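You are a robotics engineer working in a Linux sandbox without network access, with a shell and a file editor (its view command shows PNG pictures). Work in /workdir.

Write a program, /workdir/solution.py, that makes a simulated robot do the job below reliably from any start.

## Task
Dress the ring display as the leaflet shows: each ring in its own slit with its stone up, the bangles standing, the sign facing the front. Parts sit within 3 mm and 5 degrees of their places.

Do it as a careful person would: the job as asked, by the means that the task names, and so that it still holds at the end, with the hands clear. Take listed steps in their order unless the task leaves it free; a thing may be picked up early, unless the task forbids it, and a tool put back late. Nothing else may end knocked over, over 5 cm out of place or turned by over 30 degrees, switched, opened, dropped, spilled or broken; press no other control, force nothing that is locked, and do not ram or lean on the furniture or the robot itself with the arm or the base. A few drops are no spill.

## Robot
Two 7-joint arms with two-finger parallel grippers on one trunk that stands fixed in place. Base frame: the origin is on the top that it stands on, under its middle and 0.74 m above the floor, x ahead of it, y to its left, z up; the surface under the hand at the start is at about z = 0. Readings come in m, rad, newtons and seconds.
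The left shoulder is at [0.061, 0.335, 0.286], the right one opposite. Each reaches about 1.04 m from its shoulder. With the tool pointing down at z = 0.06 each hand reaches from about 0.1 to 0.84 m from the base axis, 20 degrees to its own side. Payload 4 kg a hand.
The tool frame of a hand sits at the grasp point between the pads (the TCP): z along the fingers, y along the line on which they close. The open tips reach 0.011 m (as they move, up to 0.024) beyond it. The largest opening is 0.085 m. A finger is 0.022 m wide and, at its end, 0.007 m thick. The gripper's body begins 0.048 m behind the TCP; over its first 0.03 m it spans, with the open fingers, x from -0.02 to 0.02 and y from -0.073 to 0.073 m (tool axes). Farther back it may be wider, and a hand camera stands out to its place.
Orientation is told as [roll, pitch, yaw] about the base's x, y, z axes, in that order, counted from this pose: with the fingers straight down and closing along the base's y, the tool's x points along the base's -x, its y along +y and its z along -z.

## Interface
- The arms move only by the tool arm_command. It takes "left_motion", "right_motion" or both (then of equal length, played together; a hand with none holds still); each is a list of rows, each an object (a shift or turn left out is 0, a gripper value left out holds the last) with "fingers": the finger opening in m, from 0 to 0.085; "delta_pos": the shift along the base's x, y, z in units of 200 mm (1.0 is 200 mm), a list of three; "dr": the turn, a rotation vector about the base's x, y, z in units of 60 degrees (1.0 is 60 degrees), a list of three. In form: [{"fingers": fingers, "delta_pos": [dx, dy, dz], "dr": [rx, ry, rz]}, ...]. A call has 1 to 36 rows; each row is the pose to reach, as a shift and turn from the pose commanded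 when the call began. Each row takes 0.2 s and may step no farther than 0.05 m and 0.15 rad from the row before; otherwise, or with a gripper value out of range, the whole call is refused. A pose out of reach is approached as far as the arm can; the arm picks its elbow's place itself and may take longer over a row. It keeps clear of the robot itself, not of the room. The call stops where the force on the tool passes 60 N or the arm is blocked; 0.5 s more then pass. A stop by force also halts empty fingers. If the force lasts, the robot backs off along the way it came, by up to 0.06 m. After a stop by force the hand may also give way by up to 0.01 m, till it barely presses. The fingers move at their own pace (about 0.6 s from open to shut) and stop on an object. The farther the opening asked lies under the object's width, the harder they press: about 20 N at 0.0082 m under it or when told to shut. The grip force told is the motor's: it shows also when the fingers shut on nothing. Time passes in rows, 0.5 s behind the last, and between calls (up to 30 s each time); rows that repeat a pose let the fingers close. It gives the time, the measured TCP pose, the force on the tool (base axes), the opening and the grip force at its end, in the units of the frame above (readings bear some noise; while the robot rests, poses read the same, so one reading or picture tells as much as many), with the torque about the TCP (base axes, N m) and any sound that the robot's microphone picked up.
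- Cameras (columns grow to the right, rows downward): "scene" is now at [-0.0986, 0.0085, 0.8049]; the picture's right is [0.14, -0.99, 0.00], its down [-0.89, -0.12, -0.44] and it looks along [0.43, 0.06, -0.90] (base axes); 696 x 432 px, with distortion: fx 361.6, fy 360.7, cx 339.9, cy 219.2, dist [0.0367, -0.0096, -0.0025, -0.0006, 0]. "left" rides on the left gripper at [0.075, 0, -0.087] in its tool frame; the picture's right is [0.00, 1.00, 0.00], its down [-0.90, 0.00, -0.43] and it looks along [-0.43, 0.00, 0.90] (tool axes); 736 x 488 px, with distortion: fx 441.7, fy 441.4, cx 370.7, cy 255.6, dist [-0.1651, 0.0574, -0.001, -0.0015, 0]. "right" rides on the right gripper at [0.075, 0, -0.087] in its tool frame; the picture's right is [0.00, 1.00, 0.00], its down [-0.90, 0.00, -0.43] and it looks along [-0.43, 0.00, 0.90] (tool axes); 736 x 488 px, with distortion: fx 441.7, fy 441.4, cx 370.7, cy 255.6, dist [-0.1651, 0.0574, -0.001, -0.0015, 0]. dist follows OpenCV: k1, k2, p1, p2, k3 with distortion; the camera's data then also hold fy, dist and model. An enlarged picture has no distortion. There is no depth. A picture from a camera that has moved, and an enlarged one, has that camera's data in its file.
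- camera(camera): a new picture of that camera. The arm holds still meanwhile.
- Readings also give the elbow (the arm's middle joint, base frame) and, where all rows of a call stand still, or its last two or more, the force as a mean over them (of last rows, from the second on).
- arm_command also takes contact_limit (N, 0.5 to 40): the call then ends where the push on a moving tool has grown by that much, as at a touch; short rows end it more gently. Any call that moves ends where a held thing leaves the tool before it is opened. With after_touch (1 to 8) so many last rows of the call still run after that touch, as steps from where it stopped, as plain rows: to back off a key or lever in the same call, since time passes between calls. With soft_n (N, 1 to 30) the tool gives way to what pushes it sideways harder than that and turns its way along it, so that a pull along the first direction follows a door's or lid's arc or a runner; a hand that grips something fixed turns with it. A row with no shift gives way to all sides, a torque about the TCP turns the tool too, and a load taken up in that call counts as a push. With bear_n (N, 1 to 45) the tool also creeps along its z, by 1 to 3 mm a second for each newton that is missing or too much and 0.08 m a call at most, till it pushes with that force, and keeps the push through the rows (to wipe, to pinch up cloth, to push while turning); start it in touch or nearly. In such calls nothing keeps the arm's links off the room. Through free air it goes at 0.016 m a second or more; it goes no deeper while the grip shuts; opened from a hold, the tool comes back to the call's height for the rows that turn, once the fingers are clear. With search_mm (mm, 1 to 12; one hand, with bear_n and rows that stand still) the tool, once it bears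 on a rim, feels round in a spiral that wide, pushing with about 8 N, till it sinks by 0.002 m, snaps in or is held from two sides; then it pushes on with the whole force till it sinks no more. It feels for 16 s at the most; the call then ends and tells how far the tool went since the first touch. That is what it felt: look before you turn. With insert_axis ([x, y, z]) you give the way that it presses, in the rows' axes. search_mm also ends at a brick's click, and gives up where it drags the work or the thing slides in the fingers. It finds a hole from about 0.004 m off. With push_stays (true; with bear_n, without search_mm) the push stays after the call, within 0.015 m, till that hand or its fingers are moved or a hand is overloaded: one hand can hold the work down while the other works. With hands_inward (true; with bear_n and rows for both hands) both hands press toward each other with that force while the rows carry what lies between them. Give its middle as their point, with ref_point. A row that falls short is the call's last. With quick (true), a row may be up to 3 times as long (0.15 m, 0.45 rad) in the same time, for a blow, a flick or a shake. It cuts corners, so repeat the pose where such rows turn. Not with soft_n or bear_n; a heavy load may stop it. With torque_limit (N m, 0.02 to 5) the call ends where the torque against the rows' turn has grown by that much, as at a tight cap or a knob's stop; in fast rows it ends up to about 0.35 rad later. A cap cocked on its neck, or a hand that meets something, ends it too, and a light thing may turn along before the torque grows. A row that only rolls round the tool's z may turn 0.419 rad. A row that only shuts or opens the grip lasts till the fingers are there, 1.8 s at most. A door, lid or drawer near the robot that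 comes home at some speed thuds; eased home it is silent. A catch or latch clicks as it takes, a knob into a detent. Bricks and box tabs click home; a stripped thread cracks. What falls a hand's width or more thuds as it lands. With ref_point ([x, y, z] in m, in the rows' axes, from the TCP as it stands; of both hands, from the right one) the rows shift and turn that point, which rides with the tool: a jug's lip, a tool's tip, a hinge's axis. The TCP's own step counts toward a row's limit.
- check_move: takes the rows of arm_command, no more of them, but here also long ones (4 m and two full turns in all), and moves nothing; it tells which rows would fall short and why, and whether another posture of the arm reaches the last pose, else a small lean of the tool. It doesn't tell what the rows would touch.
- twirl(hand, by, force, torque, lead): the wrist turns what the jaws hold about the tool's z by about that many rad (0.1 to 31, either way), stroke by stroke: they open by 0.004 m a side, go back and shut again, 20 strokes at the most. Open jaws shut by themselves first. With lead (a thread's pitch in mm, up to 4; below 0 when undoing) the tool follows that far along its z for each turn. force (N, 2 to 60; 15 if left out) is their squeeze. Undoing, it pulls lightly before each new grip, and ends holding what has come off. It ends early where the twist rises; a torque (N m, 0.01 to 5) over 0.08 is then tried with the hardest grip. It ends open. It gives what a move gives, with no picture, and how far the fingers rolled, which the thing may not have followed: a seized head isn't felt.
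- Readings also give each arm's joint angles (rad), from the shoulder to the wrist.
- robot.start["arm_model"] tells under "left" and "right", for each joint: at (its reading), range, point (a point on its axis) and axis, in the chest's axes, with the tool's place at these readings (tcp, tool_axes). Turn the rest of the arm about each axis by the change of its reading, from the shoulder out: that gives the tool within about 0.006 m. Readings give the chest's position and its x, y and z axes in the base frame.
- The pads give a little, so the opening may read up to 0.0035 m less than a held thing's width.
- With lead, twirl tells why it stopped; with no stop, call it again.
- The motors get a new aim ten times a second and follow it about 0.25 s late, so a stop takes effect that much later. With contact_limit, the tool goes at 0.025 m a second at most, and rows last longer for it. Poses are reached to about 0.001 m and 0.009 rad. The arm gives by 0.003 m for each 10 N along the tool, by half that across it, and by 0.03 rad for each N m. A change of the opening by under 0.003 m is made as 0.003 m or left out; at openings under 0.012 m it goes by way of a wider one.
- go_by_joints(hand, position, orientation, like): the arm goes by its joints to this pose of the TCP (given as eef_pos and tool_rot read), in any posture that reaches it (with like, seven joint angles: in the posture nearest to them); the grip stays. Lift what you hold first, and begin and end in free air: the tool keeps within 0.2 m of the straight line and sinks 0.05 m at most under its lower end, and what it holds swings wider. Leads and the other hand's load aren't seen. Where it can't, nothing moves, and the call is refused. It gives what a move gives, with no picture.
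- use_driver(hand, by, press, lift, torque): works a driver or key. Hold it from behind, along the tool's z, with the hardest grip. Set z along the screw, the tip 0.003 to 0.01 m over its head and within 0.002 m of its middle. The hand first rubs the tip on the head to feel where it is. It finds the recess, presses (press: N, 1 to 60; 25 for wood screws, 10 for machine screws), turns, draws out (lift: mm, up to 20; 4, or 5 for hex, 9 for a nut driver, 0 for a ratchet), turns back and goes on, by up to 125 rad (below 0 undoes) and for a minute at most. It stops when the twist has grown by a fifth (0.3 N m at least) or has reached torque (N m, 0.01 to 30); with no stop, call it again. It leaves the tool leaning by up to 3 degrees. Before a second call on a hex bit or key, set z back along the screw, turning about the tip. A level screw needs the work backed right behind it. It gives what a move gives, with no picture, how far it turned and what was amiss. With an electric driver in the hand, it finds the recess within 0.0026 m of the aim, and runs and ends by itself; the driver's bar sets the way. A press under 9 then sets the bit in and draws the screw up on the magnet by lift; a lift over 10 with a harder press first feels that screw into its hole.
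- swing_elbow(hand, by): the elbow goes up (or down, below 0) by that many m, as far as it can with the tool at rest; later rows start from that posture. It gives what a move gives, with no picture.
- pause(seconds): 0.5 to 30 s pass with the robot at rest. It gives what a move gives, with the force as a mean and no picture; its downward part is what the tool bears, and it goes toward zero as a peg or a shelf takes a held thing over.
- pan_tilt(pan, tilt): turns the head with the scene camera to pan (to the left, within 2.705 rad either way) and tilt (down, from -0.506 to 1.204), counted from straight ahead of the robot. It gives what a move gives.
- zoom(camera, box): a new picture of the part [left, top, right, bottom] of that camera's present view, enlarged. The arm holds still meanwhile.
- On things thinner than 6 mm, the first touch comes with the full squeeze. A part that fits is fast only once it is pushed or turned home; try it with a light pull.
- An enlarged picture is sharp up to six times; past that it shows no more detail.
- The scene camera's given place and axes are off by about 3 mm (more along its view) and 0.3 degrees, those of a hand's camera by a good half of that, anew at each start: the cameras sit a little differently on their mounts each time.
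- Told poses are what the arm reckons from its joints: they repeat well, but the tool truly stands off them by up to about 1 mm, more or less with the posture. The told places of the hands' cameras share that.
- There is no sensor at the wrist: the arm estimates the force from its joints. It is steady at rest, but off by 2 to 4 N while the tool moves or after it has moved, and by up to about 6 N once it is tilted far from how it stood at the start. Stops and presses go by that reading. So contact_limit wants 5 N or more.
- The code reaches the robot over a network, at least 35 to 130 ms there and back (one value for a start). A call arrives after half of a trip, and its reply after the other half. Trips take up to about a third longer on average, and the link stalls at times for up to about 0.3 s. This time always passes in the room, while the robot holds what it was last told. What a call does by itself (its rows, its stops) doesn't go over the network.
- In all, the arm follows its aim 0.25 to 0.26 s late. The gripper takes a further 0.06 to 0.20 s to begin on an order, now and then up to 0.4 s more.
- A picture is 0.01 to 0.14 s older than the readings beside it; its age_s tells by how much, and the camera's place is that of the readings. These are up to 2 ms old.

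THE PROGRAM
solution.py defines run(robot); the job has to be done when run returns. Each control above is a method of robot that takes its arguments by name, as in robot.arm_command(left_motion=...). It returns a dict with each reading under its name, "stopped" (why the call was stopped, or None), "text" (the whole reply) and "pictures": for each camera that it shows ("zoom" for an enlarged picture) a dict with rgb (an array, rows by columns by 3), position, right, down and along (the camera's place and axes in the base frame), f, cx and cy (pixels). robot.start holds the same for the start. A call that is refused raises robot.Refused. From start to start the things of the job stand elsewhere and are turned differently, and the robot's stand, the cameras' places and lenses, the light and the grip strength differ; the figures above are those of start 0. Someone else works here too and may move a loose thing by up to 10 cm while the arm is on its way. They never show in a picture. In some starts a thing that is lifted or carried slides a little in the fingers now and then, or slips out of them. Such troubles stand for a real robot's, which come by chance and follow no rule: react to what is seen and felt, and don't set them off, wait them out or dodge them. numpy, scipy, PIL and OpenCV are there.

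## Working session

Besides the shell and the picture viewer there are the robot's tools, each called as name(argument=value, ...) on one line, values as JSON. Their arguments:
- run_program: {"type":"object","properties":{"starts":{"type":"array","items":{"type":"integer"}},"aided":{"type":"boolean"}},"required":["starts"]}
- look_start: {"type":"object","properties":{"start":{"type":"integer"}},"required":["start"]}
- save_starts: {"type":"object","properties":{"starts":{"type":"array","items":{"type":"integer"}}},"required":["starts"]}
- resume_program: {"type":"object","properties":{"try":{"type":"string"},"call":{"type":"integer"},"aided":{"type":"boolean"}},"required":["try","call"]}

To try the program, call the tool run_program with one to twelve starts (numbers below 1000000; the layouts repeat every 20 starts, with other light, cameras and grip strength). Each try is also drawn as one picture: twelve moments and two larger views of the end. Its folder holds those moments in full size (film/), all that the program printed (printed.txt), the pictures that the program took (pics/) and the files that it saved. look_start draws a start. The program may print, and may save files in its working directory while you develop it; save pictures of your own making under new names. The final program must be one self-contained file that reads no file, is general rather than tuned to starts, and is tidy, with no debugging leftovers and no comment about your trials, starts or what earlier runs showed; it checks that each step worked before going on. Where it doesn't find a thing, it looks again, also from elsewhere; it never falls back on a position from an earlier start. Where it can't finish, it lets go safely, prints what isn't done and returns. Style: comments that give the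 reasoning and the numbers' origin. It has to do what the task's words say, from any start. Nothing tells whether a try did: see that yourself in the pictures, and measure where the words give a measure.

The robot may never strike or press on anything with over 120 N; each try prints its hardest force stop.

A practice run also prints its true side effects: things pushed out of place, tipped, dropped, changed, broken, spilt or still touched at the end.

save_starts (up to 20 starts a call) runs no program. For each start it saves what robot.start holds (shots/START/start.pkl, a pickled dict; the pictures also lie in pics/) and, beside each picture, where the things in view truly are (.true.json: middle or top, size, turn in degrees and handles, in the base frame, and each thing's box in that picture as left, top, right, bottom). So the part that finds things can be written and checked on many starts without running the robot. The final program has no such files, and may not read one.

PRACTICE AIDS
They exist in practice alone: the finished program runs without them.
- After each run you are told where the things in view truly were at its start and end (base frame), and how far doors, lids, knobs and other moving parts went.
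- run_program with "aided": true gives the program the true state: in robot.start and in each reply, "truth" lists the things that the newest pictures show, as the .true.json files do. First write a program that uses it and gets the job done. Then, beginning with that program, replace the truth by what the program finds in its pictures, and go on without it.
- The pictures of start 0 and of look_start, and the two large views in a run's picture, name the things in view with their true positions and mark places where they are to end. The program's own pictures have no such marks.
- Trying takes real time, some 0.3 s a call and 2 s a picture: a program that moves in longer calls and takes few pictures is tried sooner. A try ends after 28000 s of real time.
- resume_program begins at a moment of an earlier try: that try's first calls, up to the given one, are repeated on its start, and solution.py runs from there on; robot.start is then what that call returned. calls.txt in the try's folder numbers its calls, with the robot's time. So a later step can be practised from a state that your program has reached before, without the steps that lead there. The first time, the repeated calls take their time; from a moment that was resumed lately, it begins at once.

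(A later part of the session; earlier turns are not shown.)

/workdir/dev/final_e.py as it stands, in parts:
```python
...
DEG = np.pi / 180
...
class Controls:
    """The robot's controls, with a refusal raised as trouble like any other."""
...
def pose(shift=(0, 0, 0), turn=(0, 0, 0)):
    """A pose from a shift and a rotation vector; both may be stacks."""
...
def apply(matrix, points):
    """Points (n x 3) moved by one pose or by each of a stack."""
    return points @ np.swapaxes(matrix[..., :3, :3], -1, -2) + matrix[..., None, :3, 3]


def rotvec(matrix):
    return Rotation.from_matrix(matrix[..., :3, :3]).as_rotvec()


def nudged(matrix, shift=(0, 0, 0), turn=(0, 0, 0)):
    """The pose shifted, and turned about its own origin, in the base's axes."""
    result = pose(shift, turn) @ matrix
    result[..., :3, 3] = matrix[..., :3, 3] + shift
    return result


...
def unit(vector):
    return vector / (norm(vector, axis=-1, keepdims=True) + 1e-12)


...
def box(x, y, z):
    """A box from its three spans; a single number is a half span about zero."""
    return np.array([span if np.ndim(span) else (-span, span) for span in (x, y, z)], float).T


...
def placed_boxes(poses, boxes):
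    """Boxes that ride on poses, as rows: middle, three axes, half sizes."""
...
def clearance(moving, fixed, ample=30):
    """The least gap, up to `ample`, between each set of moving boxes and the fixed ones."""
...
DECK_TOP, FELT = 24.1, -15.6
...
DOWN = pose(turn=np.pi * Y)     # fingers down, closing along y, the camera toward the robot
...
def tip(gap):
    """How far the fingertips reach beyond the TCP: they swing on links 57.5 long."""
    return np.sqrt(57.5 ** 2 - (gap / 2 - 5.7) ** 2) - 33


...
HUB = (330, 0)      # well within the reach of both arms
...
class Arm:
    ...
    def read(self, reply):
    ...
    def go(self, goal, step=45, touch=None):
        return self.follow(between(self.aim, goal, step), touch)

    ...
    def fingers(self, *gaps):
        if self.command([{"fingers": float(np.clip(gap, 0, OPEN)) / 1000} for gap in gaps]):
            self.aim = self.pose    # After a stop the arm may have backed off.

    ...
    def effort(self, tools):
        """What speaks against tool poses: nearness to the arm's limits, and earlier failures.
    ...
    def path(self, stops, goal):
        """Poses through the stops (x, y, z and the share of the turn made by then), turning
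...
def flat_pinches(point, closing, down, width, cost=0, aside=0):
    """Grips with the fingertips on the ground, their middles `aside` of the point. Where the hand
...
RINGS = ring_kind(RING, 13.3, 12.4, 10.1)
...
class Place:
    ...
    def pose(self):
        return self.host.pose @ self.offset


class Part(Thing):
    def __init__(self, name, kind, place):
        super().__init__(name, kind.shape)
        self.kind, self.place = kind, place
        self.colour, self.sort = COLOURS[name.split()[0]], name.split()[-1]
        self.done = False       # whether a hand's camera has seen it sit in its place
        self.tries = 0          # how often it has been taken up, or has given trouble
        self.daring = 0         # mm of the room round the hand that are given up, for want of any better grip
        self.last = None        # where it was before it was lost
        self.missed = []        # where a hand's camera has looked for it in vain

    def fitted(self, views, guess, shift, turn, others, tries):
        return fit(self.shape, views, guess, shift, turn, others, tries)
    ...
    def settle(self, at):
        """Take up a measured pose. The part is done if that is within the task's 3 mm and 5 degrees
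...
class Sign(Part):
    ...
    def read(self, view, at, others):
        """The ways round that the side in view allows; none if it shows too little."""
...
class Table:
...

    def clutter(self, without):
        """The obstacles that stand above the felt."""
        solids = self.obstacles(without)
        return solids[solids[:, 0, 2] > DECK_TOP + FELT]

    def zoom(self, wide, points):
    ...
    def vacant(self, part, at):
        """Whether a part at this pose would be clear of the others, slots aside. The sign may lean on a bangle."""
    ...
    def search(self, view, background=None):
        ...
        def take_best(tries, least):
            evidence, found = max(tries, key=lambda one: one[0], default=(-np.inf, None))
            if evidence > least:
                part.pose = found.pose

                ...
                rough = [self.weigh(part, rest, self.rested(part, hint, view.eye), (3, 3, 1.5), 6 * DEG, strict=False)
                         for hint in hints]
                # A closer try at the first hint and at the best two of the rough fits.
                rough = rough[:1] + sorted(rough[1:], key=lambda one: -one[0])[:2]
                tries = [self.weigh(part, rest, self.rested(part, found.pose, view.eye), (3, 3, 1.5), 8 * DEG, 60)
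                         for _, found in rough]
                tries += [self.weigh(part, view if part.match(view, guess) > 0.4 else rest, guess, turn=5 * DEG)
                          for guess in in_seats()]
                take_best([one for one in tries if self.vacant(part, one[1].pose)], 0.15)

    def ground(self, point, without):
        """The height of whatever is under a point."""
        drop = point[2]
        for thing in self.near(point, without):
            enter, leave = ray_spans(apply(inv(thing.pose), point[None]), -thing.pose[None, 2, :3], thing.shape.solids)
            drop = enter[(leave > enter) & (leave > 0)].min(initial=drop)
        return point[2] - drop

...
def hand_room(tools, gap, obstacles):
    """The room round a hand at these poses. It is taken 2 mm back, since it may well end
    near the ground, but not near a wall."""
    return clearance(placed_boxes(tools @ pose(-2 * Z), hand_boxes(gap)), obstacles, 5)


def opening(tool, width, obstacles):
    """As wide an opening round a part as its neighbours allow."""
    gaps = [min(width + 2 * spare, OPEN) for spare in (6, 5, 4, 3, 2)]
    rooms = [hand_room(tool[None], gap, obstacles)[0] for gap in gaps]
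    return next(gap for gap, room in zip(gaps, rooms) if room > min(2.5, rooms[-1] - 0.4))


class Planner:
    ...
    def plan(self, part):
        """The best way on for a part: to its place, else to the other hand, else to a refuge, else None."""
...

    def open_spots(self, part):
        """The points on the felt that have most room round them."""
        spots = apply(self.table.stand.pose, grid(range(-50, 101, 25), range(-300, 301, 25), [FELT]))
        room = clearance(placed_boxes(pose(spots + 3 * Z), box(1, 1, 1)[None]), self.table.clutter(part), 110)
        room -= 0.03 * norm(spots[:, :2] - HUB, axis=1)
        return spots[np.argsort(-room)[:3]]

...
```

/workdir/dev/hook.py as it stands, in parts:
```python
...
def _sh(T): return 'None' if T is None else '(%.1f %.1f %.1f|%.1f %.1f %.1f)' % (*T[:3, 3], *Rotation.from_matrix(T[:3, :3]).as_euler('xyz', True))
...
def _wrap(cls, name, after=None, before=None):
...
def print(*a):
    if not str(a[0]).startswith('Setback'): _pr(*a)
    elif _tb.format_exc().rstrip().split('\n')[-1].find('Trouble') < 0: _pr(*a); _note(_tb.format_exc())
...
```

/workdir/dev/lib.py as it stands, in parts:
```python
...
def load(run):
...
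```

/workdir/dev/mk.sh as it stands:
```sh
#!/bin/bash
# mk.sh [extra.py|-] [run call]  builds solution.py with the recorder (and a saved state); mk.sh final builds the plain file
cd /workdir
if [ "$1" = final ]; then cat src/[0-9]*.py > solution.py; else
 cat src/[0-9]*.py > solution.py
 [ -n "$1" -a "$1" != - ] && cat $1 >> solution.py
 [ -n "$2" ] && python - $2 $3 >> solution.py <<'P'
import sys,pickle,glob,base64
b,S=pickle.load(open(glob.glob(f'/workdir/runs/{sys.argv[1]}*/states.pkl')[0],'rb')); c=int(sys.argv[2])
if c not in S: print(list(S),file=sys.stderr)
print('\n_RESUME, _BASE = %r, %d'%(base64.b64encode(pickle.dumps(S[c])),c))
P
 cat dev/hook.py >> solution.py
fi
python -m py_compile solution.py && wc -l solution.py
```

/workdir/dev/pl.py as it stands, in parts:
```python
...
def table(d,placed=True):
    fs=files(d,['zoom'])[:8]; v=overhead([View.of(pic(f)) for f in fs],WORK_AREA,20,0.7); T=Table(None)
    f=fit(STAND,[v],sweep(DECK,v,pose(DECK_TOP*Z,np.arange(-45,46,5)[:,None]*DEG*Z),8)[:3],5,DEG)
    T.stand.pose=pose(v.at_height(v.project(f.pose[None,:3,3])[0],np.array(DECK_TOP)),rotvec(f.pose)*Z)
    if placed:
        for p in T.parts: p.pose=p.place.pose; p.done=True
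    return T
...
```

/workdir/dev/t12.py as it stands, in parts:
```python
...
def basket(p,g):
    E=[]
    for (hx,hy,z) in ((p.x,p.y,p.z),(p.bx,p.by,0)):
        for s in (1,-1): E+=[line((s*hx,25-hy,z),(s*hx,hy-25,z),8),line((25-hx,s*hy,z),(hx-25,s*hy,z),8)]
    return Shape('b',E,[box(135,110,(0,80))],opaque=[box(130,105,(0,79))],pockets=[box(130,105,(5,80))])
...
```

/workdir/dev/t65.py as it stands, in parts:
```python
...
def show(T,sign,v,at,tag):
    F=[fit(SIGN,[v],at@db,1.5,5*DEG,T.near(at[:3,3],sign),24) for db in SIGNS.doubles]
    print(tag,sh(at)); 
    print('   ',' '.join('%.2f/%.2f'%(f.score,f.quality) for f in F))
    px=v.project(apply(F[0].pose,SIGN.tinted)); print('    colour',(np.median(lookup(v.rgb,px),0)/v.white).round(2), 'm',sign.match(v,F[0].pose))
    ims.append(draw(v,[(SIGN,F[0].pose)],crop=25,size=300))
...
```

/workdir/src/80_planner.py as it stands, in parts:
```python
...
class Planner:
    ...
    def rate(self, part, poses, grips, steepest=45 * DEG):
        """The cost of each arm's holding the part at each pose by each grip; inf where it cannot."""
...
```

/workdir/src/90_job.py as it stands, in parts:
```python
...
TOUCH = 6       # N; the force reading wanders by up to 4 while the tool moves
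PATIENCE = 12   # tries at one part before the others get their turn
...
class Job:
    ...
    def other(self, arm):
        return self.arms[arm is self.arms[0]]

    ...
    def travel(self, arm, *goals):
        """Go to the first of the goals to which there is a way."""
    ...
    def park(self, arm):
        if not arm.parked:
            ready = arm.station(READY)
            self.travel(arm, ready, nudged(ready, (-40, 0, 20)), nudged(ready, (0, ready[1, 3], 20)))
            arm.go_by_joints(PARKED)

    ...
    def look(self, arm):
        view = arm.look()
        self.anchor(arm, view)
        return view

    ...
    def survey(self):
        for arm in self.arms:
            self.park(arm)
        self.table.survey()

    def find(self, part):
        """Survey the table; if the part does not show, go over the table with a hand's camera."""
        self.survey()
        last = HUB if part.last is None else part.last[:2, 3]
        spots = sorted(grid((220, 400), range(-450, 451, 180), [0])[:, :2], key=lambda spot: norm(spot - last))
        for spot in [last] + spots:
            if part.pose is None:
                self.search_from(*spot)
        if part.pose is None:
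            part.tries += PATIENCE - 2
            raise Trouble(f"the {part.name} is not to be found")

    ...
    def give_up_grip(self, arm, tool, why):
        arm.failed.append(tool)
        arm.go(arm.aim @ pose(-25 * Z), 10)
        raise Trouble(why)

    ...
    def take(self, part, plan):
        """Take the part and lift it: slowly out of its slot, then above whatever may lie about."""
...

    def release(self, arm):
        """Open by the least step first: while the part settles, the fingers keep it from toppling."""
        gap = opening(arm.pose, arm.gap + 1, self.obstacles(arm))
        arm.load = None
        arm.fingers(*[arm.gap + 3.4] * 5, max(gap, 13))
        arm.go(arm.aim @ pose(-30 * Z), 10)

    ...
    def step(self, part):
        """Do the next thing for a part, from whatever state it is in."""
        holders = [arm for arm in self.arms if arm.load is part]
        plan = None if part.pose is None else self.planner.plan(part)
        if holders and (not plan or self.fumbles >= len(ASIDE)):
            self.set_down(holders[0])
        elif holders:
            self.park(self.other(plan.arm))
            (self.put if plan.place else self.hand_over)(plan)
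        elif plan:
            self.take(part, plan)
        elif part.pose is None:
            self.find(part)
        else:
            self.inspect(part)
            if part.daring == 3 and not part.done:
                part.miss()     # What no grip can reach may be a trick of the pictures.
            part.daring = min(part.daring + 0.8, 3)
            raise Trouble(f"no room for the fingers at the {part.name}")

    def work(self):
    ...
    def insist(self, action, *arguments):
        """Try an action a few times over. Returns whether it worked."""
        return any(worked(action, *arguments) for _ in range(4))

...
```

View /workdir/v/a.png

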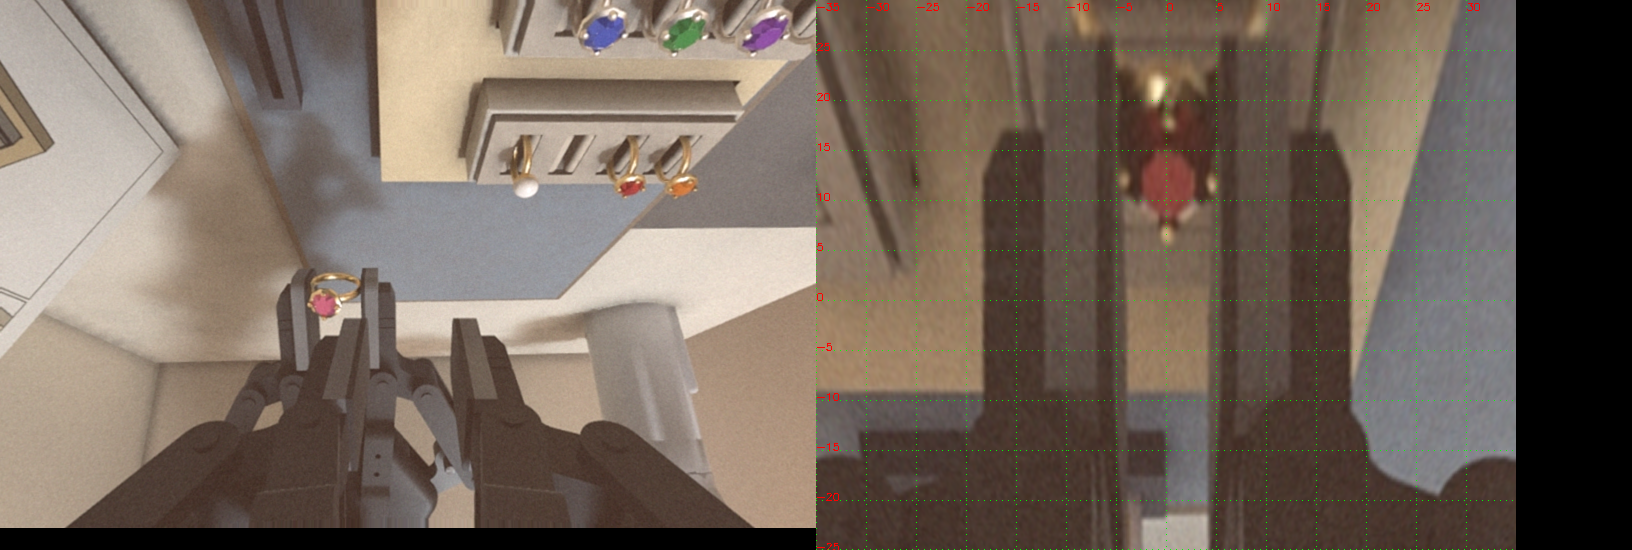

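```bash
cd /workdir; cp -r src dev/src_e; python - <<'E'
import sys
sys.path.insert(0,'dev'); from ed import sub
sub('60','''        self.missed = []        # where a hand's camera has looked for it in vain
''','''        self.missed = []        # where a hand's camera has looked for it in vain
        self.elusive = False    # whether a whole search has come to nothing; then a faint hint is followed up
''')
sub('70','''                take_best([one for one in tries if self.vacant(part, one[1].pose)], 0.15)
''','''                take_best([one for one in tries if self.vacant(part, one[1].pose)], -0.02 if part.elusive else 0.15)
''')
sub('70','''    def clutter(self, without):
        """The obstacles that stand above the felt."""
        solids = self.obstacles(without)
        return solids[solids[:, 0, 2] > DECK_TOP + FELT]
''','''    def clutter(self, without, floor=DECK_TOP + FELT):
        """The obstacles that stand above a floor; as a rule that is the felt."""
        solids = self.obstacles(without)
        return solids[solids[:, 0, 2] + abs(solids[:, 1:4, 2] * solids[:, 4]).sum(1) > floor + 1]
''')
sub('80','''def opening(tool, width, obstacles):''','''def point_room(points, obstacles, ample=30):
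    return clearance(placed_boxes(pose(points), box(0, 0, 0)[None]), obstacles, ample)


def opening(tool, width, obstacles):''')
sub('80','''        room = clearance(placed_boxes(pose(spots + 3 * Z), box(1, 1, 1)[None]), self.table.clutter(part), 110)
        room -= 0.03 * norm(spots[:, :2] - HUB, axis=1)
''','''        room = point_room(spots + 3 * Z, self.table.clutter(part), 110) - 0.03 * norm(spots[:, :2] - HUB, axis=1)
''')
sub('80','''    def open_spots(self, part):''','''    def shove(self, part):
        """For a ring that lies in a tight spot: an arm, and the first and last pose of a push to where
        it has more room; or None. The shut fingertips pass over its band, 6 high, but catch its head."""
        if part.sort != "ring" or abs(part.pose[2, 0]) < 0.8:
            return None
        middle, head = apply(part.pose, np.outer((3.2, 13.5), Z))
        floor = self.table.ground(middle, part)
        obstacles, walls = self.table.obstacles(part), self.table.clutter(part, floor)
        lengths, least, best = np.arange(0, 111, 5), np.inf, None
        for heading in np.arange(0, 360, 15) * DEG:
            lane = pose((*head[:2], floor), rotvec(self.table.stand.pose) + heading * Z)
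            shifts = np.outer(lengths, lane[:3, 0])
            room = point_room(middle + shifts, walls)
            # The ring is 27 long. It may scrape along a wall, but not go over an edge.
            borne = point_room((*middle[:2], floor - 1) + shifts + 14 * lane[:3, 0], obstacles) < 0
            free = borne & (room > min(room[0], 10) - 1.5)
            worth = np.where(room > room[0] + 4, room - 0.03 * lengths, -np.inf)
            for aside, yaw in itertools.product(range(-4, 5, 2), (0, np.pi)):
                tools = nudged(lane @ pose((-20, aside, 7 + tip(0)), yaw * Z) @ DOWN, shifts)
                spare = hand_room(tools, 0, obstacles)
                tight = np.where(free & (spare > 0.3 - part.daring), 1.5 * (5 - spare) + abs(aside) / 4, np.inf)
                for arm in self.arms:
                    costs = np.maximum.accumulate(tight + arm.effort(tools)) - worth
                    if costs.min() < least:
                        least, best = costs.min(), (arm, tools[0], tools[costs.argmin()])
        return best

    def open_spots(self, part):''')
sub('90','''        if part.pose is None:
            part.tries += PATIENCE - 2
''','''        if part.pose is None and not part.elusive:
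            part.elusive = True
        elif part.pose is None:
            part.tries += PATIENCE - 2
''')
sub('90','''    def release(self, arm):''','''    def shove(self, part, arm, first, last):
        """Push a lying ring along. Where it has got to is measured when it is taken."""
        self.park(self.other(arm))
        arm.fingers(0)
        self.travel(arm, first @ pose(-35 * Z))
        self.look(arm)
        part.tries += 1
        if arm.go(first, 2, TOUCH):
            if arm.pose[2, 3] > first[2, 3] + 2:
                self.give_up_grip(arm, first, f"the fingers met something on their way to the {part.name}")
            arm.go(nudged(arm.aim, 1.5 * Z))
        arm.go(nudged(arm.aim, (last - first)[:3, 3]), 4, TOUCH)
        shift = (arm.pose - first)[:3, 3] * (1, 1, 0)
        # The fingers began 3 short of its head.
        part.pose, part.daring = nudged(part.pose, shift - 3 * unit(shift)), 0
        arm.go(nudged(arm.aim, 35 * Z - 2 * unit(shift)), 10)

    def release(self, arm):''')
sub('90','''        elif plan:
            self.take(part, plan)
        elif part.pose is None:
            self.find(part)
''','''        elif part.pose is None:
            self.find(part)
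        elif part.daring and (push := self.planner.shove(part)):
            self.shove(part, *push)
        elif plan:
            self.take(part, plan)
''')
E
cd dev; cat > v3.py <<'E'
from pl import *
d='049_start182'
T=table(d); red=[p for p in T.parts if p.name=='red ring'][0]; red.done=False
T.leaflet.pose=T.stand.pose@pose((230,50,-22),29*DEG*Y); T.basket.pose=T.stand.pose@pose((155,-500,-24))
st=pickle.load(open(glob.glob('/workdir/shots/*/start.pkl')[0],'rb'))
rb=types.SimpleNamespace(start=st); A=[Arm(rb,k) for k in ('left','right')]
P=Planner(T,A)
def test(p,dars=(.8,1.6)):
  for dar in dars:
    red.pose=p; red.daring=dar; t=time.time(); s=P.shove(red)
    print(show(p)[:3],dar,'%.1fs'%(time.time()-t),s and (s[0].side,show(s[1]@DOWN),show(s[2]@DOWN)[:3]),end=' ')
    if s:
        sh=(s[2]-s[1])[:3,3]; red.pose=nudged(p,sh-3*unit(sh)); red.daring=0; pl=P.plan(red); print(red.pose[:3,3],pl and (round(pl.cost),pl.grip.width)); break
    print()
for h in (0,18,-18,180,165): test(pose((241,107.2,DECK_TOP),h*DEG*Z)@RINGS.rests[0])
for y in (34,35,36):
  for h in (0,30,180): test(pose((241,y,DECK_TOP),h*DEG*Z)@RINGS.rests[0])
T.stand.pose=pose((267.4,-100,24.1))
for p in T.parts: p.pose=p.place.pose
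T.leaflet.pose=T.stand.pose@pose((230,50,-22),29*DEG*Y); T.basket.pose=T.stand.pose@pose((155,-500,-24))
for x,y,h in ((152,-304,69),(152,-304,31),(144,-325,100),(152,-342,-140),(156,-328,170)): test(pose((x,y,0),h*DEG*Z)@RINGS.rests[0])
E
python v3.py
```

```text
[241.   107.2   27.57] 0.8 1.0s ('right', array([ 234.27,  107.18,   55.32,   -0.  ,   -0.  , -179.93]), array([314.27, 107.27,  55.32])) [318.   107.29  27.57] (27, 12.4)
[241.   107.2   27.57] 0.8 1.1s ('right', array([ 233.62,  107.28,   55.32,   -0.  ,   -0.  , -179.93]), array([313.62, 107.37,  55.32])) [318.   107.29  27.57] (31, 12.4)
[241.   107.2   27.57] 0.8 0.9s ('right', array([ 233.61,  107.08,   55.32,   -0.  ,   -0.  , -179.93]), array([313.61, 107.17,  55.32])) [318.   107.29  27.57] (27, 12.4)
[241.   107.2   27.57] 0.8 0.9s ('right', array([ 207.73,  107.18,   55.32,   -0.  ,   -0.  , -179.93]), array([297.73, 107.28,  55.32])) [328.   107.3   27.57] (22, 20.6)
[241.   107.2   27.57] 0.8 0.9s ('right', array([ 208.19,  106.61,   55.32,   -0.  ,   -0.  , -179.93]), array([298.19, 106.72,  55.32])) [328.   107.3   27.57] (22, 20.6)
[241.    34.    27.57] 0.8 1.0s None 
[241.    34.    27.57] 1.6 1.0s None 
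[241.    34.    27.57] 0.8 1.0s None 
[241.    34.    27.57] 1.6 1.0s None 
[241.    34.    27.57] 0.8 1.0s None 
[241.    34.    27.57] 1.6 0.9s None 
[241.    35.    27.57] 0.8 1.0s None 
[241.    35.    27.57] 1.6 1.1s None 
[241.    35.    27.57] 0.8 1.2s None 
[241.    35.    27.57] 1.6 1.0s None 
[241.    35.    27.57] 0.8 1.0s None 
[241.    35.    27.57] 1.6 0.9s None 
[241.    36.    27.57] 0.8 1.0s None 
[241.    36.    27.57] 1.6 1.0s None 
[241.    36.    27.57] 0.8 1.0s None 
[241.    36.    27.57] 1.6 0.9s None 
[241.    36.    27.57] 0.8 0.9s None 
[241.    36.    27.57] 1.6 0.9s None 
[ 152.   -304.      3.47] 0.8 0.9s None 
[ 152.   -304.      3.47] 1.6 0.7s None 
[ 152.   -304.      3.47] 0.8 0.7s None 
[ 152.   -304.      3.47] 1.6 0.8s None 
[ 144.   -325.      3.47] 0.8 0.8s None 
[ 144.   -325.      3.47] 1.6 1.0s None 
[ 152.   -342.      3.47] 0.8 1.1s None 
[ 152.   -342.      3.47] 1.6 1.0s None 
[ 156.   -328.      3.47] 0.8 1.0s None 
[ 156.   -328.      3.47] 1.6 0.9s None 
```

```bash
cd /workdir; python - <<'E'
import sys
sys.path.insert(0,'dev'); from ed import sub
s=open('src/80_planner.py').read()
a=s.index("        lengths, least, best = np.arange(0, 111, 5)"); b=s.index("    def open_spots")
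s=s[:a]+'''        lengths, least, best = np.arange(0, 111, 5), np.inf, None
        # They start 3 short of the head, pushing with their edges or with the back of one of them.
        grips = [grip for aside in range(-4, 5, 2) for closing, behind in ((Y, 20), (X, 16))
                 for grip in flat_pinches(np.array([-behind, aside, 7]), closing, -Z, 0, abs(aside) / 4)]
        for heading in np.arange(0, 360, 15) * DEG:
            lane = pose((*head[:2], floor), rotvec(self.table.stand.pose) + heading * Z)
            shifts = np.outer(lengths, lane[:3, 0])
            room = point_room(middle + shifts, walls)
            # The ring is 27 long. It may scrape along a wall, but not go over an edge.
            borne = point_room((*middle[:2], floor - 1) + shifts + 14 * lane[:3, 0], obstacles) < 0
            free = np.logical_and.accumulate(borne & (room > min(room[0], 10) - 1.5))
            worth = np.where(room > room[0] + 4, room - 0.03 * lengths, -np.inf)[free]
            if np.isfinite(worth).any():
                lanes = nudged(lane, shifts[free])
                costs = np.maximum.accumulate(self.rate(part, lanes, grips), 1)
                costs += [grip.cost for grip in grips] - worth[:, None]
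                if costs.min() < least:
                    arm, end, grip = np.unravel_index(costs.argmin(), costs.shape)
                    least, best = costs.min(), (self.arms[arm], *lanes[[0, end]] @ grips[grip].tool)
        return best

'''+s[b:]
open('src/80_planner.py','w').write(s)
E
cd dev; sed -i 's/dars=(.8,1.6)/dars=(.8,1.6,2.4,3)/; s/    red.pose=p; red.daring=dar; t=time.time(); s=P.shove(red)/    red.pose=p; red.daring=dar; pl=P.plan(red); t=time.time(); s=P.shove(red); print("plan",pl and round(pl.cost),end=" ")/' v3.py; python v3.py
```

```text
plan None [241.   107.2   27.57] 0.8 0.3s ('right', array([238.26, 113.04,  56.29, -23.5 , -23.52, -87.69]), array([318.26, 113.14,  56.29])) [318.   107.29  27.57] (27, 12.4)
plan None [241.   107.2   27.57] 0.8 0.3s ('right', array([237.61, 115.14,  56.29, -23.5 , -23.52, -87.69]), array([317.61, 115.24,  56.29])) [318.   107.29  27.57] (31, 12.4)
plan None [241.   107.2   27.57] 0.8 0.3s None 
plan None [241.   107.2   27.57] 1.6 0.3s ('right', array([237.61, 107.08,  55.32,  -0.  ,  -0.  , -89.93]), array([317.61, 107.18,  55.32])) [318.   107.29  27.57] (27, 12.4)
plan None [241.   107.2   27.57] 0.8 0.3s ('right', array([211.73, 113.04,  56.29, -23.5 , -23.52, -87.69]), array([301.73, 113.15,  56.29])) [328.   107.3   27.57] (22, 20.6)
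plan None [241.   107.2   27.57] 0.8 0.4s ('right', array([212.18, 114.48,  56.29, -23.5 , -23.52, -87.69]), array([302.18, 114.58,  56.29])) [328.   107.3   27.57] (22, 20.6)
plan None [241.    34.    27.57] 0.8 0.1s None 
plan 48 [241.    34.    27.57] 1.6 0.1s None 
plan 48 [241.    34.    27.57] 2.4 0.1s None 
plan 48 [241.    34.    27.57] 3 0.1s None 
plan None [241.    34.    27.57] 0.8 0.0s None 
plan None [241.    34.    27.57] 1.6 0.0s None 
plan 49 [241.    34.    27.57] 2.4 0.0s None 
plan 49 [241.    34.    27.57] 3 0.0s None 
plan None [241.    34.    27.57] 0.8 0.0s None 
plan 48 [241.    34.    27.57] 1.6 0.0s None 
plan 48 [241.    34.    27.57] 2.4 0.0s None 
plan 48 [241.    34.    27.57] 3 0.1s None 
plan None [241.    35.    27.57] 0.8 0.0s None 
plan 47 [241.    35.    27.57] 1.6 0.1s None 
plan 47 [241.    35.    27.57] 2.4 0.1s None 
plan 47 [241.    35.    27.57] 3 0.1s None 
plan None [241.    35.    27.57] 0.8 0.1s None 
plan None [241.    35.    27.57] 1.6 0.1s None 
plan None [241.    35.    27.57] 2.4 0.1s None 
plan 51 [241.    35.    27.57] 3 0.1s None 
plan None [241.    35.    27.57] 0.8 0.1s None 
plan 47 [241.    35.    27.57] 1.6 0.1s None 
plan 47 [241.    35.    27.57] 2.4 0.1s None 
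plan 47 [241.    35.    27.57] 3 0.0s None 
plan 45 [241.    36.    27.57] 0.8 0.0s None 
plan 45 [241.    36.    27.57] 1.6 0.1s None 
plan 45 [241.    36.    27.57] 2.4 0.0s None 
plan 45 [241.    36.    27.57] 3 0.0s None 
plan None [241.    36.    27.57] 0.8 0.1s None 
plan None [241.    36.    27.57] 1.6 0.1s None 
plan None [241.    36.    27.57] 2.4 0.1s None 
plan None [241.    36.    27.57] 3 0.1s None 
plan 45 [241.    36.    27.57] 0.8 0.1s None 
plan 45 [241.    36.    27.57] 1.6 0.1s None 
plan 45 [241.    36.    27.57] 2.4 0.0s None 
plan 45 [241.    36.    27.57] 3 0.0s None 
plan 53 [ 152.   -304.      3.47] 0.8 2.0s ('left', array([ 157.14, -308.07,   32.45,  -21.55,   -2.84, -163.69]), array([ 140.32, -245.29,   32.45])) [ 135.95 -244.11    3.47] (31, 20.6)
plan 58 [ 152.   -304.      3.47] 0.8 1.7s None 
plan 45 [ 152.   -304.      3.47] 1.6 1.9s ('left', array([ 169.74, -311.97,   32.45,  -19.6 ,   -5.25, -148.89]), array([ 152.24, -281.65,   32.45])) [ 136.   -276.29    3.47] (49, 20.6)
plan 60 [ 144.   -325.      3.47] 0.8 0.7s ('left', array([ 149.57, -326.39,   32.19,  -42.81,   -5.64, -159.78]), array([ 132.75, -263.61,   32.19])) [ 127.95 -265.11    3.47] (31, 12.4)
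plan 54 [ 152.   -342.      3.47] 0.8 1.3s ('left', array([ 153.18, -362.45,   32.19,  -39.  ,  -10.45, -145.55]), array([ 143.18, -345.13,   32.19])) [ 143.5  -327.28    3.47] (57, 20.6)
plan 47 [ 156.   -328.      3.47] 0.8 1.4s ('left', array([ 150.81, -340.15,   32.19,  -42.81,   -5.64, -159.78]), array([ 135.28, -282.2 ,   32.19])) [ 141.25 -272.94    3.47] (46, 20.6)
```

```bash
cd /workdir; python - <<'E'
s=open('src/80_planner.py').read()
a=s.index("    def shove(self, part):"); b=s.index("    def open_spots")
s=s[:a]+'''    def shove(self, part):
        """For a ring that lies in a tight spot: an arm, and the first and last pose of a push to where
        it is clearly easier to take; or None. The shut fingertips pass over its band but catch its head."""
        if part.sort != "ring" or abs(part.pose[2, 0]) < 0.8:
            return None
        lying = nudged(self.table.lying(part, part.pose), 0.5 * Z)
        middle, head = apply(lying, np.outer((3.2, 13.5), Z))
        floor = self.table.ground(middle, part)
        obstacles, walls = self.table.obstacles(part), self.table.clutter(part, floor)
        flats = [grip for grip in part.kind.grips if grip.flat]
        # The band stands 6 high. They start 3 short of the head, with their edges or the back of one ahead.
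        pushes = [grip for aside in range(-4, 5, 2) for closing, behind in ((Y, 20), (X, 16))
                  for grip in flat_pinches(np.array([-behind, aside, 7]), closing, -Z, 0, abs(aside) / 4)]
        least, best = np.inf, None
        for heading in np.arange(0, 360, 15) * DEG:
            lane = pose((*head[:2], floor), rotvec(self.table.stand.pose) + heading * Z)
            shifts = np.outer(np.arange(0, 111, 7), lane[:3, 0])
            # The ring is 21 wide and 27 long. It may scrape along a wall, but not go over an edge.
            room = point_room(middle + shifts, walls)
            borne = point_room((*middle[:2], floor - 1) + shifts + 14 * lane[:3, 0], obstacles) < 0
            shifts = shifts[np.logical_and.accumulate(borne & (room > min(room[0], 10) - 1.5))]
            if len(shifts) < 3:
                continue
            lanes = nudged(lane, shifts)
            pushing = np.maximum.accumulate(self.rate(part, lanes, pushes), 1) + [grip.cost for grip in pushes]
            taking = (self.rate(part, nudged(lying, shifts), flats) + [grip.cost for grip in flats]).min((0, 2))
            costs = pushing / 4 + np.where(taking < taking[0] - 6, taking, np.inf)[:, None]
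            if costs.min() < least:
                arm, end, push = np.unravel_index(costs.argmin(), costs.shape)
                least, best = costs.min(), (self.arms[arm], *lanes[[0, end]] @ pushes[push].tool)
        return best

'''+s[b:]
open('src/80_planner.py','w').write(s)
E
cd dev; python v3.py
```

```text
plan None [241.   107.2   27.57] 0.8 0.8s ('right', array([238.26, 113.04,  56.29, -23.5 , -23.52, -87.69]), array([322.26, 113.14,  56.29])) [322.   107.29  27.57] (23, 20.6)
plan None [241.   107.2   27.57] 0.8 1.1s ('right', array([237.61, 115.14,  56.29, -23.5 , -23.52, -87.69]), array([321.61, 115.24,  56.29])) [322.   107.29  27.57] (32, 12.4)
plan None [241.   107.2   27.57] 0.8 0.7s ('right', array([237.62,  99.22,  56.29,  23.5 ,  23.52, -87.69]), array([300.62,  99.29,  56.29])) [301.   107.27  27.57] (43, 12.4)
plan None [241.   107.2   27.57] 0.8 0.7s ('right', array([211.73, 113.04,  56.29, -23.5 , -23.52, -87.69]), array([295.73, 113.14,  56.29])) [322.   107.29  27.57] (22, 20.6)
plan None [241.   107.2   27.57] 0.8 0.9s ('right', array([212.18, 114.48,  56.29, -23.5 , -23.52, -87.69]), array([296.18, 114.58,  56.29])) [322.   107.29  27.57] (22, 20.6)
plan None [241.    34.    27.57] 0.8 1.6s ('right', array([270.26,  38.02,  55.32,  -0.  ,  -0.  , -89.93]), array([249.26,  37.99,  55.32])) [223.    33.98  27.57] (44, 27)
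plan None [241.    34.    27.57] 0.8 2.2s ('right', array([268.49,  38.65,  55.32,  -0.  ,  -0.  , -89.93]), array([247.49,  38.63,  55.32])) [223.    33.98  27.57] (44, 27)
plan None [241.    34.    27.57] 0.8 1.6s ('left', array([211.76,  31.77,  55.32,   0.  ,  -0.  , 105.07]), array([225.28,  35.41,  55.32])) [251.62  36.86  27.57] (45, 27)
plan None [241.    35.    27.57] 0.8 1.7s ('right', array([270.26,  37.02,  55.32,  -0.  ,  -0.  , -89.93]), array([249.26,  36.99,  55.32])) [223.    34.98  27.57] (44, 27)
plan None [241.    35.    27.57] 0.8 1.6s ('right', array([268.49,  39.77,  56.55, -11.77, -11.78, -89.37]), array([247.49,  39.74,  56.55])) [223.    34.98  27.57] (44, 27)
plan None [241.    35.    27.57] 0.8 1.7s ('right', array([243.73,  37.02,  55.32,  -0.  ,  -0.  , -89.93]), array([215.73,  36.99,  55.32])) [216.    34.97  27.57] (46, 12.4)
plan 45 [241.    36.    27.57] 0.8 1.4s None 
plan 45 [241.    36.    27.57] 1.6 1.4s None 
plan 45 [241.    36.    27.57] 2.4 1.4s None 
plan 45 [241.    36.    27.57] 3 1.4s None 
plan None [241.    36.    27.57] 0.8 1.8s ('right', array([268.49,  40.77,  56.55, -11.77, -11.78, -89.37]), array([247.49,  40.74,  56.55])) [223.    35.98  27.57] (44, 27)
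plan 45 [241.    36.    27.57] 0.8 1.3s None 
plan 45 [241.    36.    27.57] 1.6 1.3s None 
plan 45 [241.    36.    27.57] 2.4 1.4s None 
plan 45 [241.    36.    27.57] 3 1.5s None 
plan 53 [ 152.   -304.      3.47] 0.8 3.8s ('left', array([ 154.87, -307.62,   32.45,   23.49,   -0.  ,  178.46]), array([ 154.87, -216.62,   32.45])) [ 152.   -216.      3.47] (44, 27)
plan 58 [ 152.   -304.      3.47] 0.8 4.1s ('left', array([ 157.49, -313.17,   32.45,   23.49,   -0.  ,  178.46]), array([ 157.49, -215.17,   32.45])) [ 152.   -209.      3.47] (40, 20.6)
plan 60 [ 144.   -325.      3.47] 0.8 4.6s ('left', array([ 145.56, -327.94,   32.19,   46.59,   -0.  ,  173.87]), array([ 145.56, -222.94,   32.19])) [ 144.   -223.      3.47] (31, 12.4)
plan 54 [ 152.   -342.      3.47] 0.8 3.6s ('left', array([ 153.57, -363.95,   32.19,  -42.81,   -5.64, -159.78]), array([ 126.4 , -262.52,   32.19])) [ 125.6  -243.48    3.47] (46, 20.6)
plan 47 [ 156.   -328.      3.47] 0.8 3.9s ('left', array([ 150.81, -340.15,   32.19,  -42.81,   -5.64, -159.78]), array([ 129.07, -259.01,   32.19])) [ 135.04 -249.76    3.47] (41, 20.6)
```

```bash
cd /workdir; cat dev/x8.py; cat > dev/x9.py <<'E'

_TMAX = 9000
def experiment(robot):
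    J = Job(Controls(robot))
    _wrap(Job, 'shove', before=lambda s, p, a, f, l: 'SHOVE %s %s -> %s' % (a.side, _sh(f @ DOWN), _sh(l @ DOWN)), after=lambda s, r, b, p, *a: '  shoved ' + _sh(p.pose))
    J.insist(J.survey)
    for p in J.table.parts:
        if p.pose is not None:
            p.tries = 6; p.settle(p.pose); p.tries = 0
            if p.name != 'red ring': p.done = True
    all(J.insist(J.calibrate, a) for a in J.arms)
    J.work(); J.survey()
E
dev/mk.sh dev/x9.py; sed -n 680,688p runs/049_start182/calls.txt
```

```text
# ---- development only
_TMAX = 2200
_route = Arm.route
def _r(self, goal, obstacles):
    c = clearance(self.body(goal[None]), obstacles, 13)[0]
    if c < 0: _note('  GOAL clearance %.1f' % c, _sh(goal @ DOWN))
    return _route(self, goal, obstacles)
Arm.route = _r
2266 solution.py
680 899.8 s arm_command
681 900.8 s pause
682 900.8 s camera
683 906.9 s arm_command
684 906.9 s check_move
685 909.4 s arm_command
686 910.5 s pause
687 910.5 s camera
688 916.7 s arm_command
```

resume_program(try="049_start182", call=684)

```text
start 182: the program ran to its end; ended at 907 s after 0 calls; force stops 0; side effects: none; picture: runs/050_start182/film.png
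truly, at the start (base frame, m): empty ring frame middle [0.171, 0.25, 0.019], turned -66.0 degrees; slotted ring pad middle [0.397, 0.235, 0.018], turned 26.0 degrees; empty ring frame middle [0.23, 0.325, 0.019], turned -90.0 degrees; slotted ring pad middle [0.308, 0.406, 0.017], turned -76.0 degrees; white pearl cocktail ring middle [0.219, -0.2, 0.03], turned -90.0 degrees; pink cocktail ring middle [0.191, -0.135, 0.029], turned -90.0 degrees; red cocktail ring middle [0.275, -0.2, 0.029], turned -90.0 degrees; blue cocktail ring middle [0.191, -0.2, 0.029], turned -90.0 degrees; green cocktail ring middle [0.275, -0.135, 0.029], turned -90.0 degrees; purple cocktail ring middle [0.247, -0.2, 0.029], turned -90.0 degrees; slotted bangle block middle [0.42, -0.264, 0.02], turned 101.0 degrees; round gold display bangle middle [0.369, -0.155, 0.045], turned -90.0 degrees; round silver display bangle middle [0.331, -0.155, 0.045], turned -90.0 degrees; new season sign middle [0.385, 0.09, 0.047], turned -90.0 degrees; ring display leaflet middle [0.575, 0.101, 0.133], turned -89.0 degrees; display deck middle [0.268, 0.05, 0.023], turned -90.0 degrees
truly, at the end (base frame, m): empty ring frame middle [0.253, 0.133, 0.03], turned -90.0 degrees; slotted ring pad middle [0.253, 0.134, 0.033], turned -90.0 degrees; empty ring frame middle [0.254, 0.066, 0.03], turned -90.0 degrees; slotted ring pad middle [0.254, 0.066, 0.033], turned -90.0 degrees; red cocktail ring middle [0.244, 0.101, 0.029], turned -70.0 degrees; green cocktail ring middle [0.265, 0.065, 0.046], turned 90.0 degrees; purple cocktail ring middle [0.243, 0.065, 0.046], turned 90.0 degrees; black cocktail ring middle [0.222, 0.066, 0.046], turned -91.0 degrees; slotted bangle block middle [0.255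, -0.018, 0.033], turned 90.0 degrees; round gold display bangle middle [0.239, -0.018, 0.064], turned 90.0 degrees; round silver display bangle middle [0.271, -0.018, 0.064], turned -90.0 degrees; new season sign middle [0.321, -0.019, 0.064], turned -90.0 degrees; ring display leaflet middle [0.575, 0.101, 0.133], turned -89.0 degrees; display deck middle [0.268, 0.05, 0.023], turned -90.0 degrees; ring display board middle [0.288, 0.05, 0.014], turned -90.0 degrees
CRASH KeyError('left')
```

```bash
cd /workdir; echo '_RESUME = "none"' >> dev/x9.py; dev/mk.sh dev/x9.py
```

```text
2267 solution.py
```

resume_program(try="049_start182", call=684)

```text
start 182: the program ran to its end; ended at 6689 s after 2152 calls; force stops 0; side effects: none; picture: runs/051_start182/film.png
truly, at the start (base frame, m): empty ring frame middle [0.171, 0.25, 0.019], turned -66.0 degrees; slotted ring pad middle [0.397, 0.235, 0.018], turned 26.0 degrees; empty ring frame middle [0.23, 0.325, 0.019], turned -90.0 degrees; slotted ring pad middle [0.308, 0.406, 0.017], turned -76.0 degrees; white pearl cocktail ring middle [0.219, -0.2, 0.03], turned -90.0 degrees; pink cocktail ring middle [0.191, -0.135, 0.029], turned -90.0 degrees; red cocktail ring middle [0.275, -0.2, 0.029], turned -90.0 degrees; blue cocktail ring middle [0.191, -0.2, 0.029], turned -90.0 degrees; green cocktail ring middle [0.275, -0.135, 0.029], turned -90.0 degrees; purple cocktail ring middle [0.247, -0.2, 0.029], turned -90.0 degrees; slotted bangle block middle [0.42, -0.264, 0.02], turned 101.0 degrees; round gold display bangle middle [0.369, -0.155, 0.045], turned -90.0 degrees; round silver display bangle middle [0.331, -0.155, 0.045], turned -90.0 degrees; new season sign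 middle [0.385, 0.09, 0.047], turned -90.0 degrees; ring display leaflet middle [0.575, 0.101, 0.133], turned -89.0 degrees; display deck middle [0.268, 0.05, 0.023], turned -90.0 degrees
truly, at the end (base frame, m): empty ring frame middle [0.254, 0.134, 0.03], turned -90.0 degrees; slotted ring pad middle [0.253, 0.134, 0.033], turned -90.0 degrees; empty ring frame middle [0.254, 0.065, 0.03], turned -90.0 degrees; slotted ring pad middle [0.254, 0.065, 0.033], turned -90.0 degrees; white pearl cocktail ring middle [0.285, 0.134, 0.047], turned -89.0 degrees; pink cocktail ring middle [0.264, 0.134, 0.046], turned -90.0 degrees; red cocktail ring middle [0.307, 0.1, 0.037], turned -92.0 degrees; orange cocktail ring middle [0.221, 0.134, 0.046], turned -90.0 degrees; blue cocktail ring middle [0.286, 0.065, 0.046], turned 90.0 degrees; green cocktail ring middle [0.265, 0.065, 0.046], turned 90.0 degrees; purple cocktail ring middle [0.244, 0.065, 0.046], turned 90.0 degrees; black cocktail ring middle [0.222, 0.065, 0.046], turned -91.0 degrees; slotted bangle block middle [0.255, -0.018, 0.033], turned 90.0 degrees; round gold display bangle middle [0.239, -0.018, 0.064], turned 90.0 degrees; round silver display bangle middle [0.271, -0.018, 0.064], turned -90.0 degrees; new season sign middle [0.32, -0.019, 0.064], turned -90.0 degrees
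```

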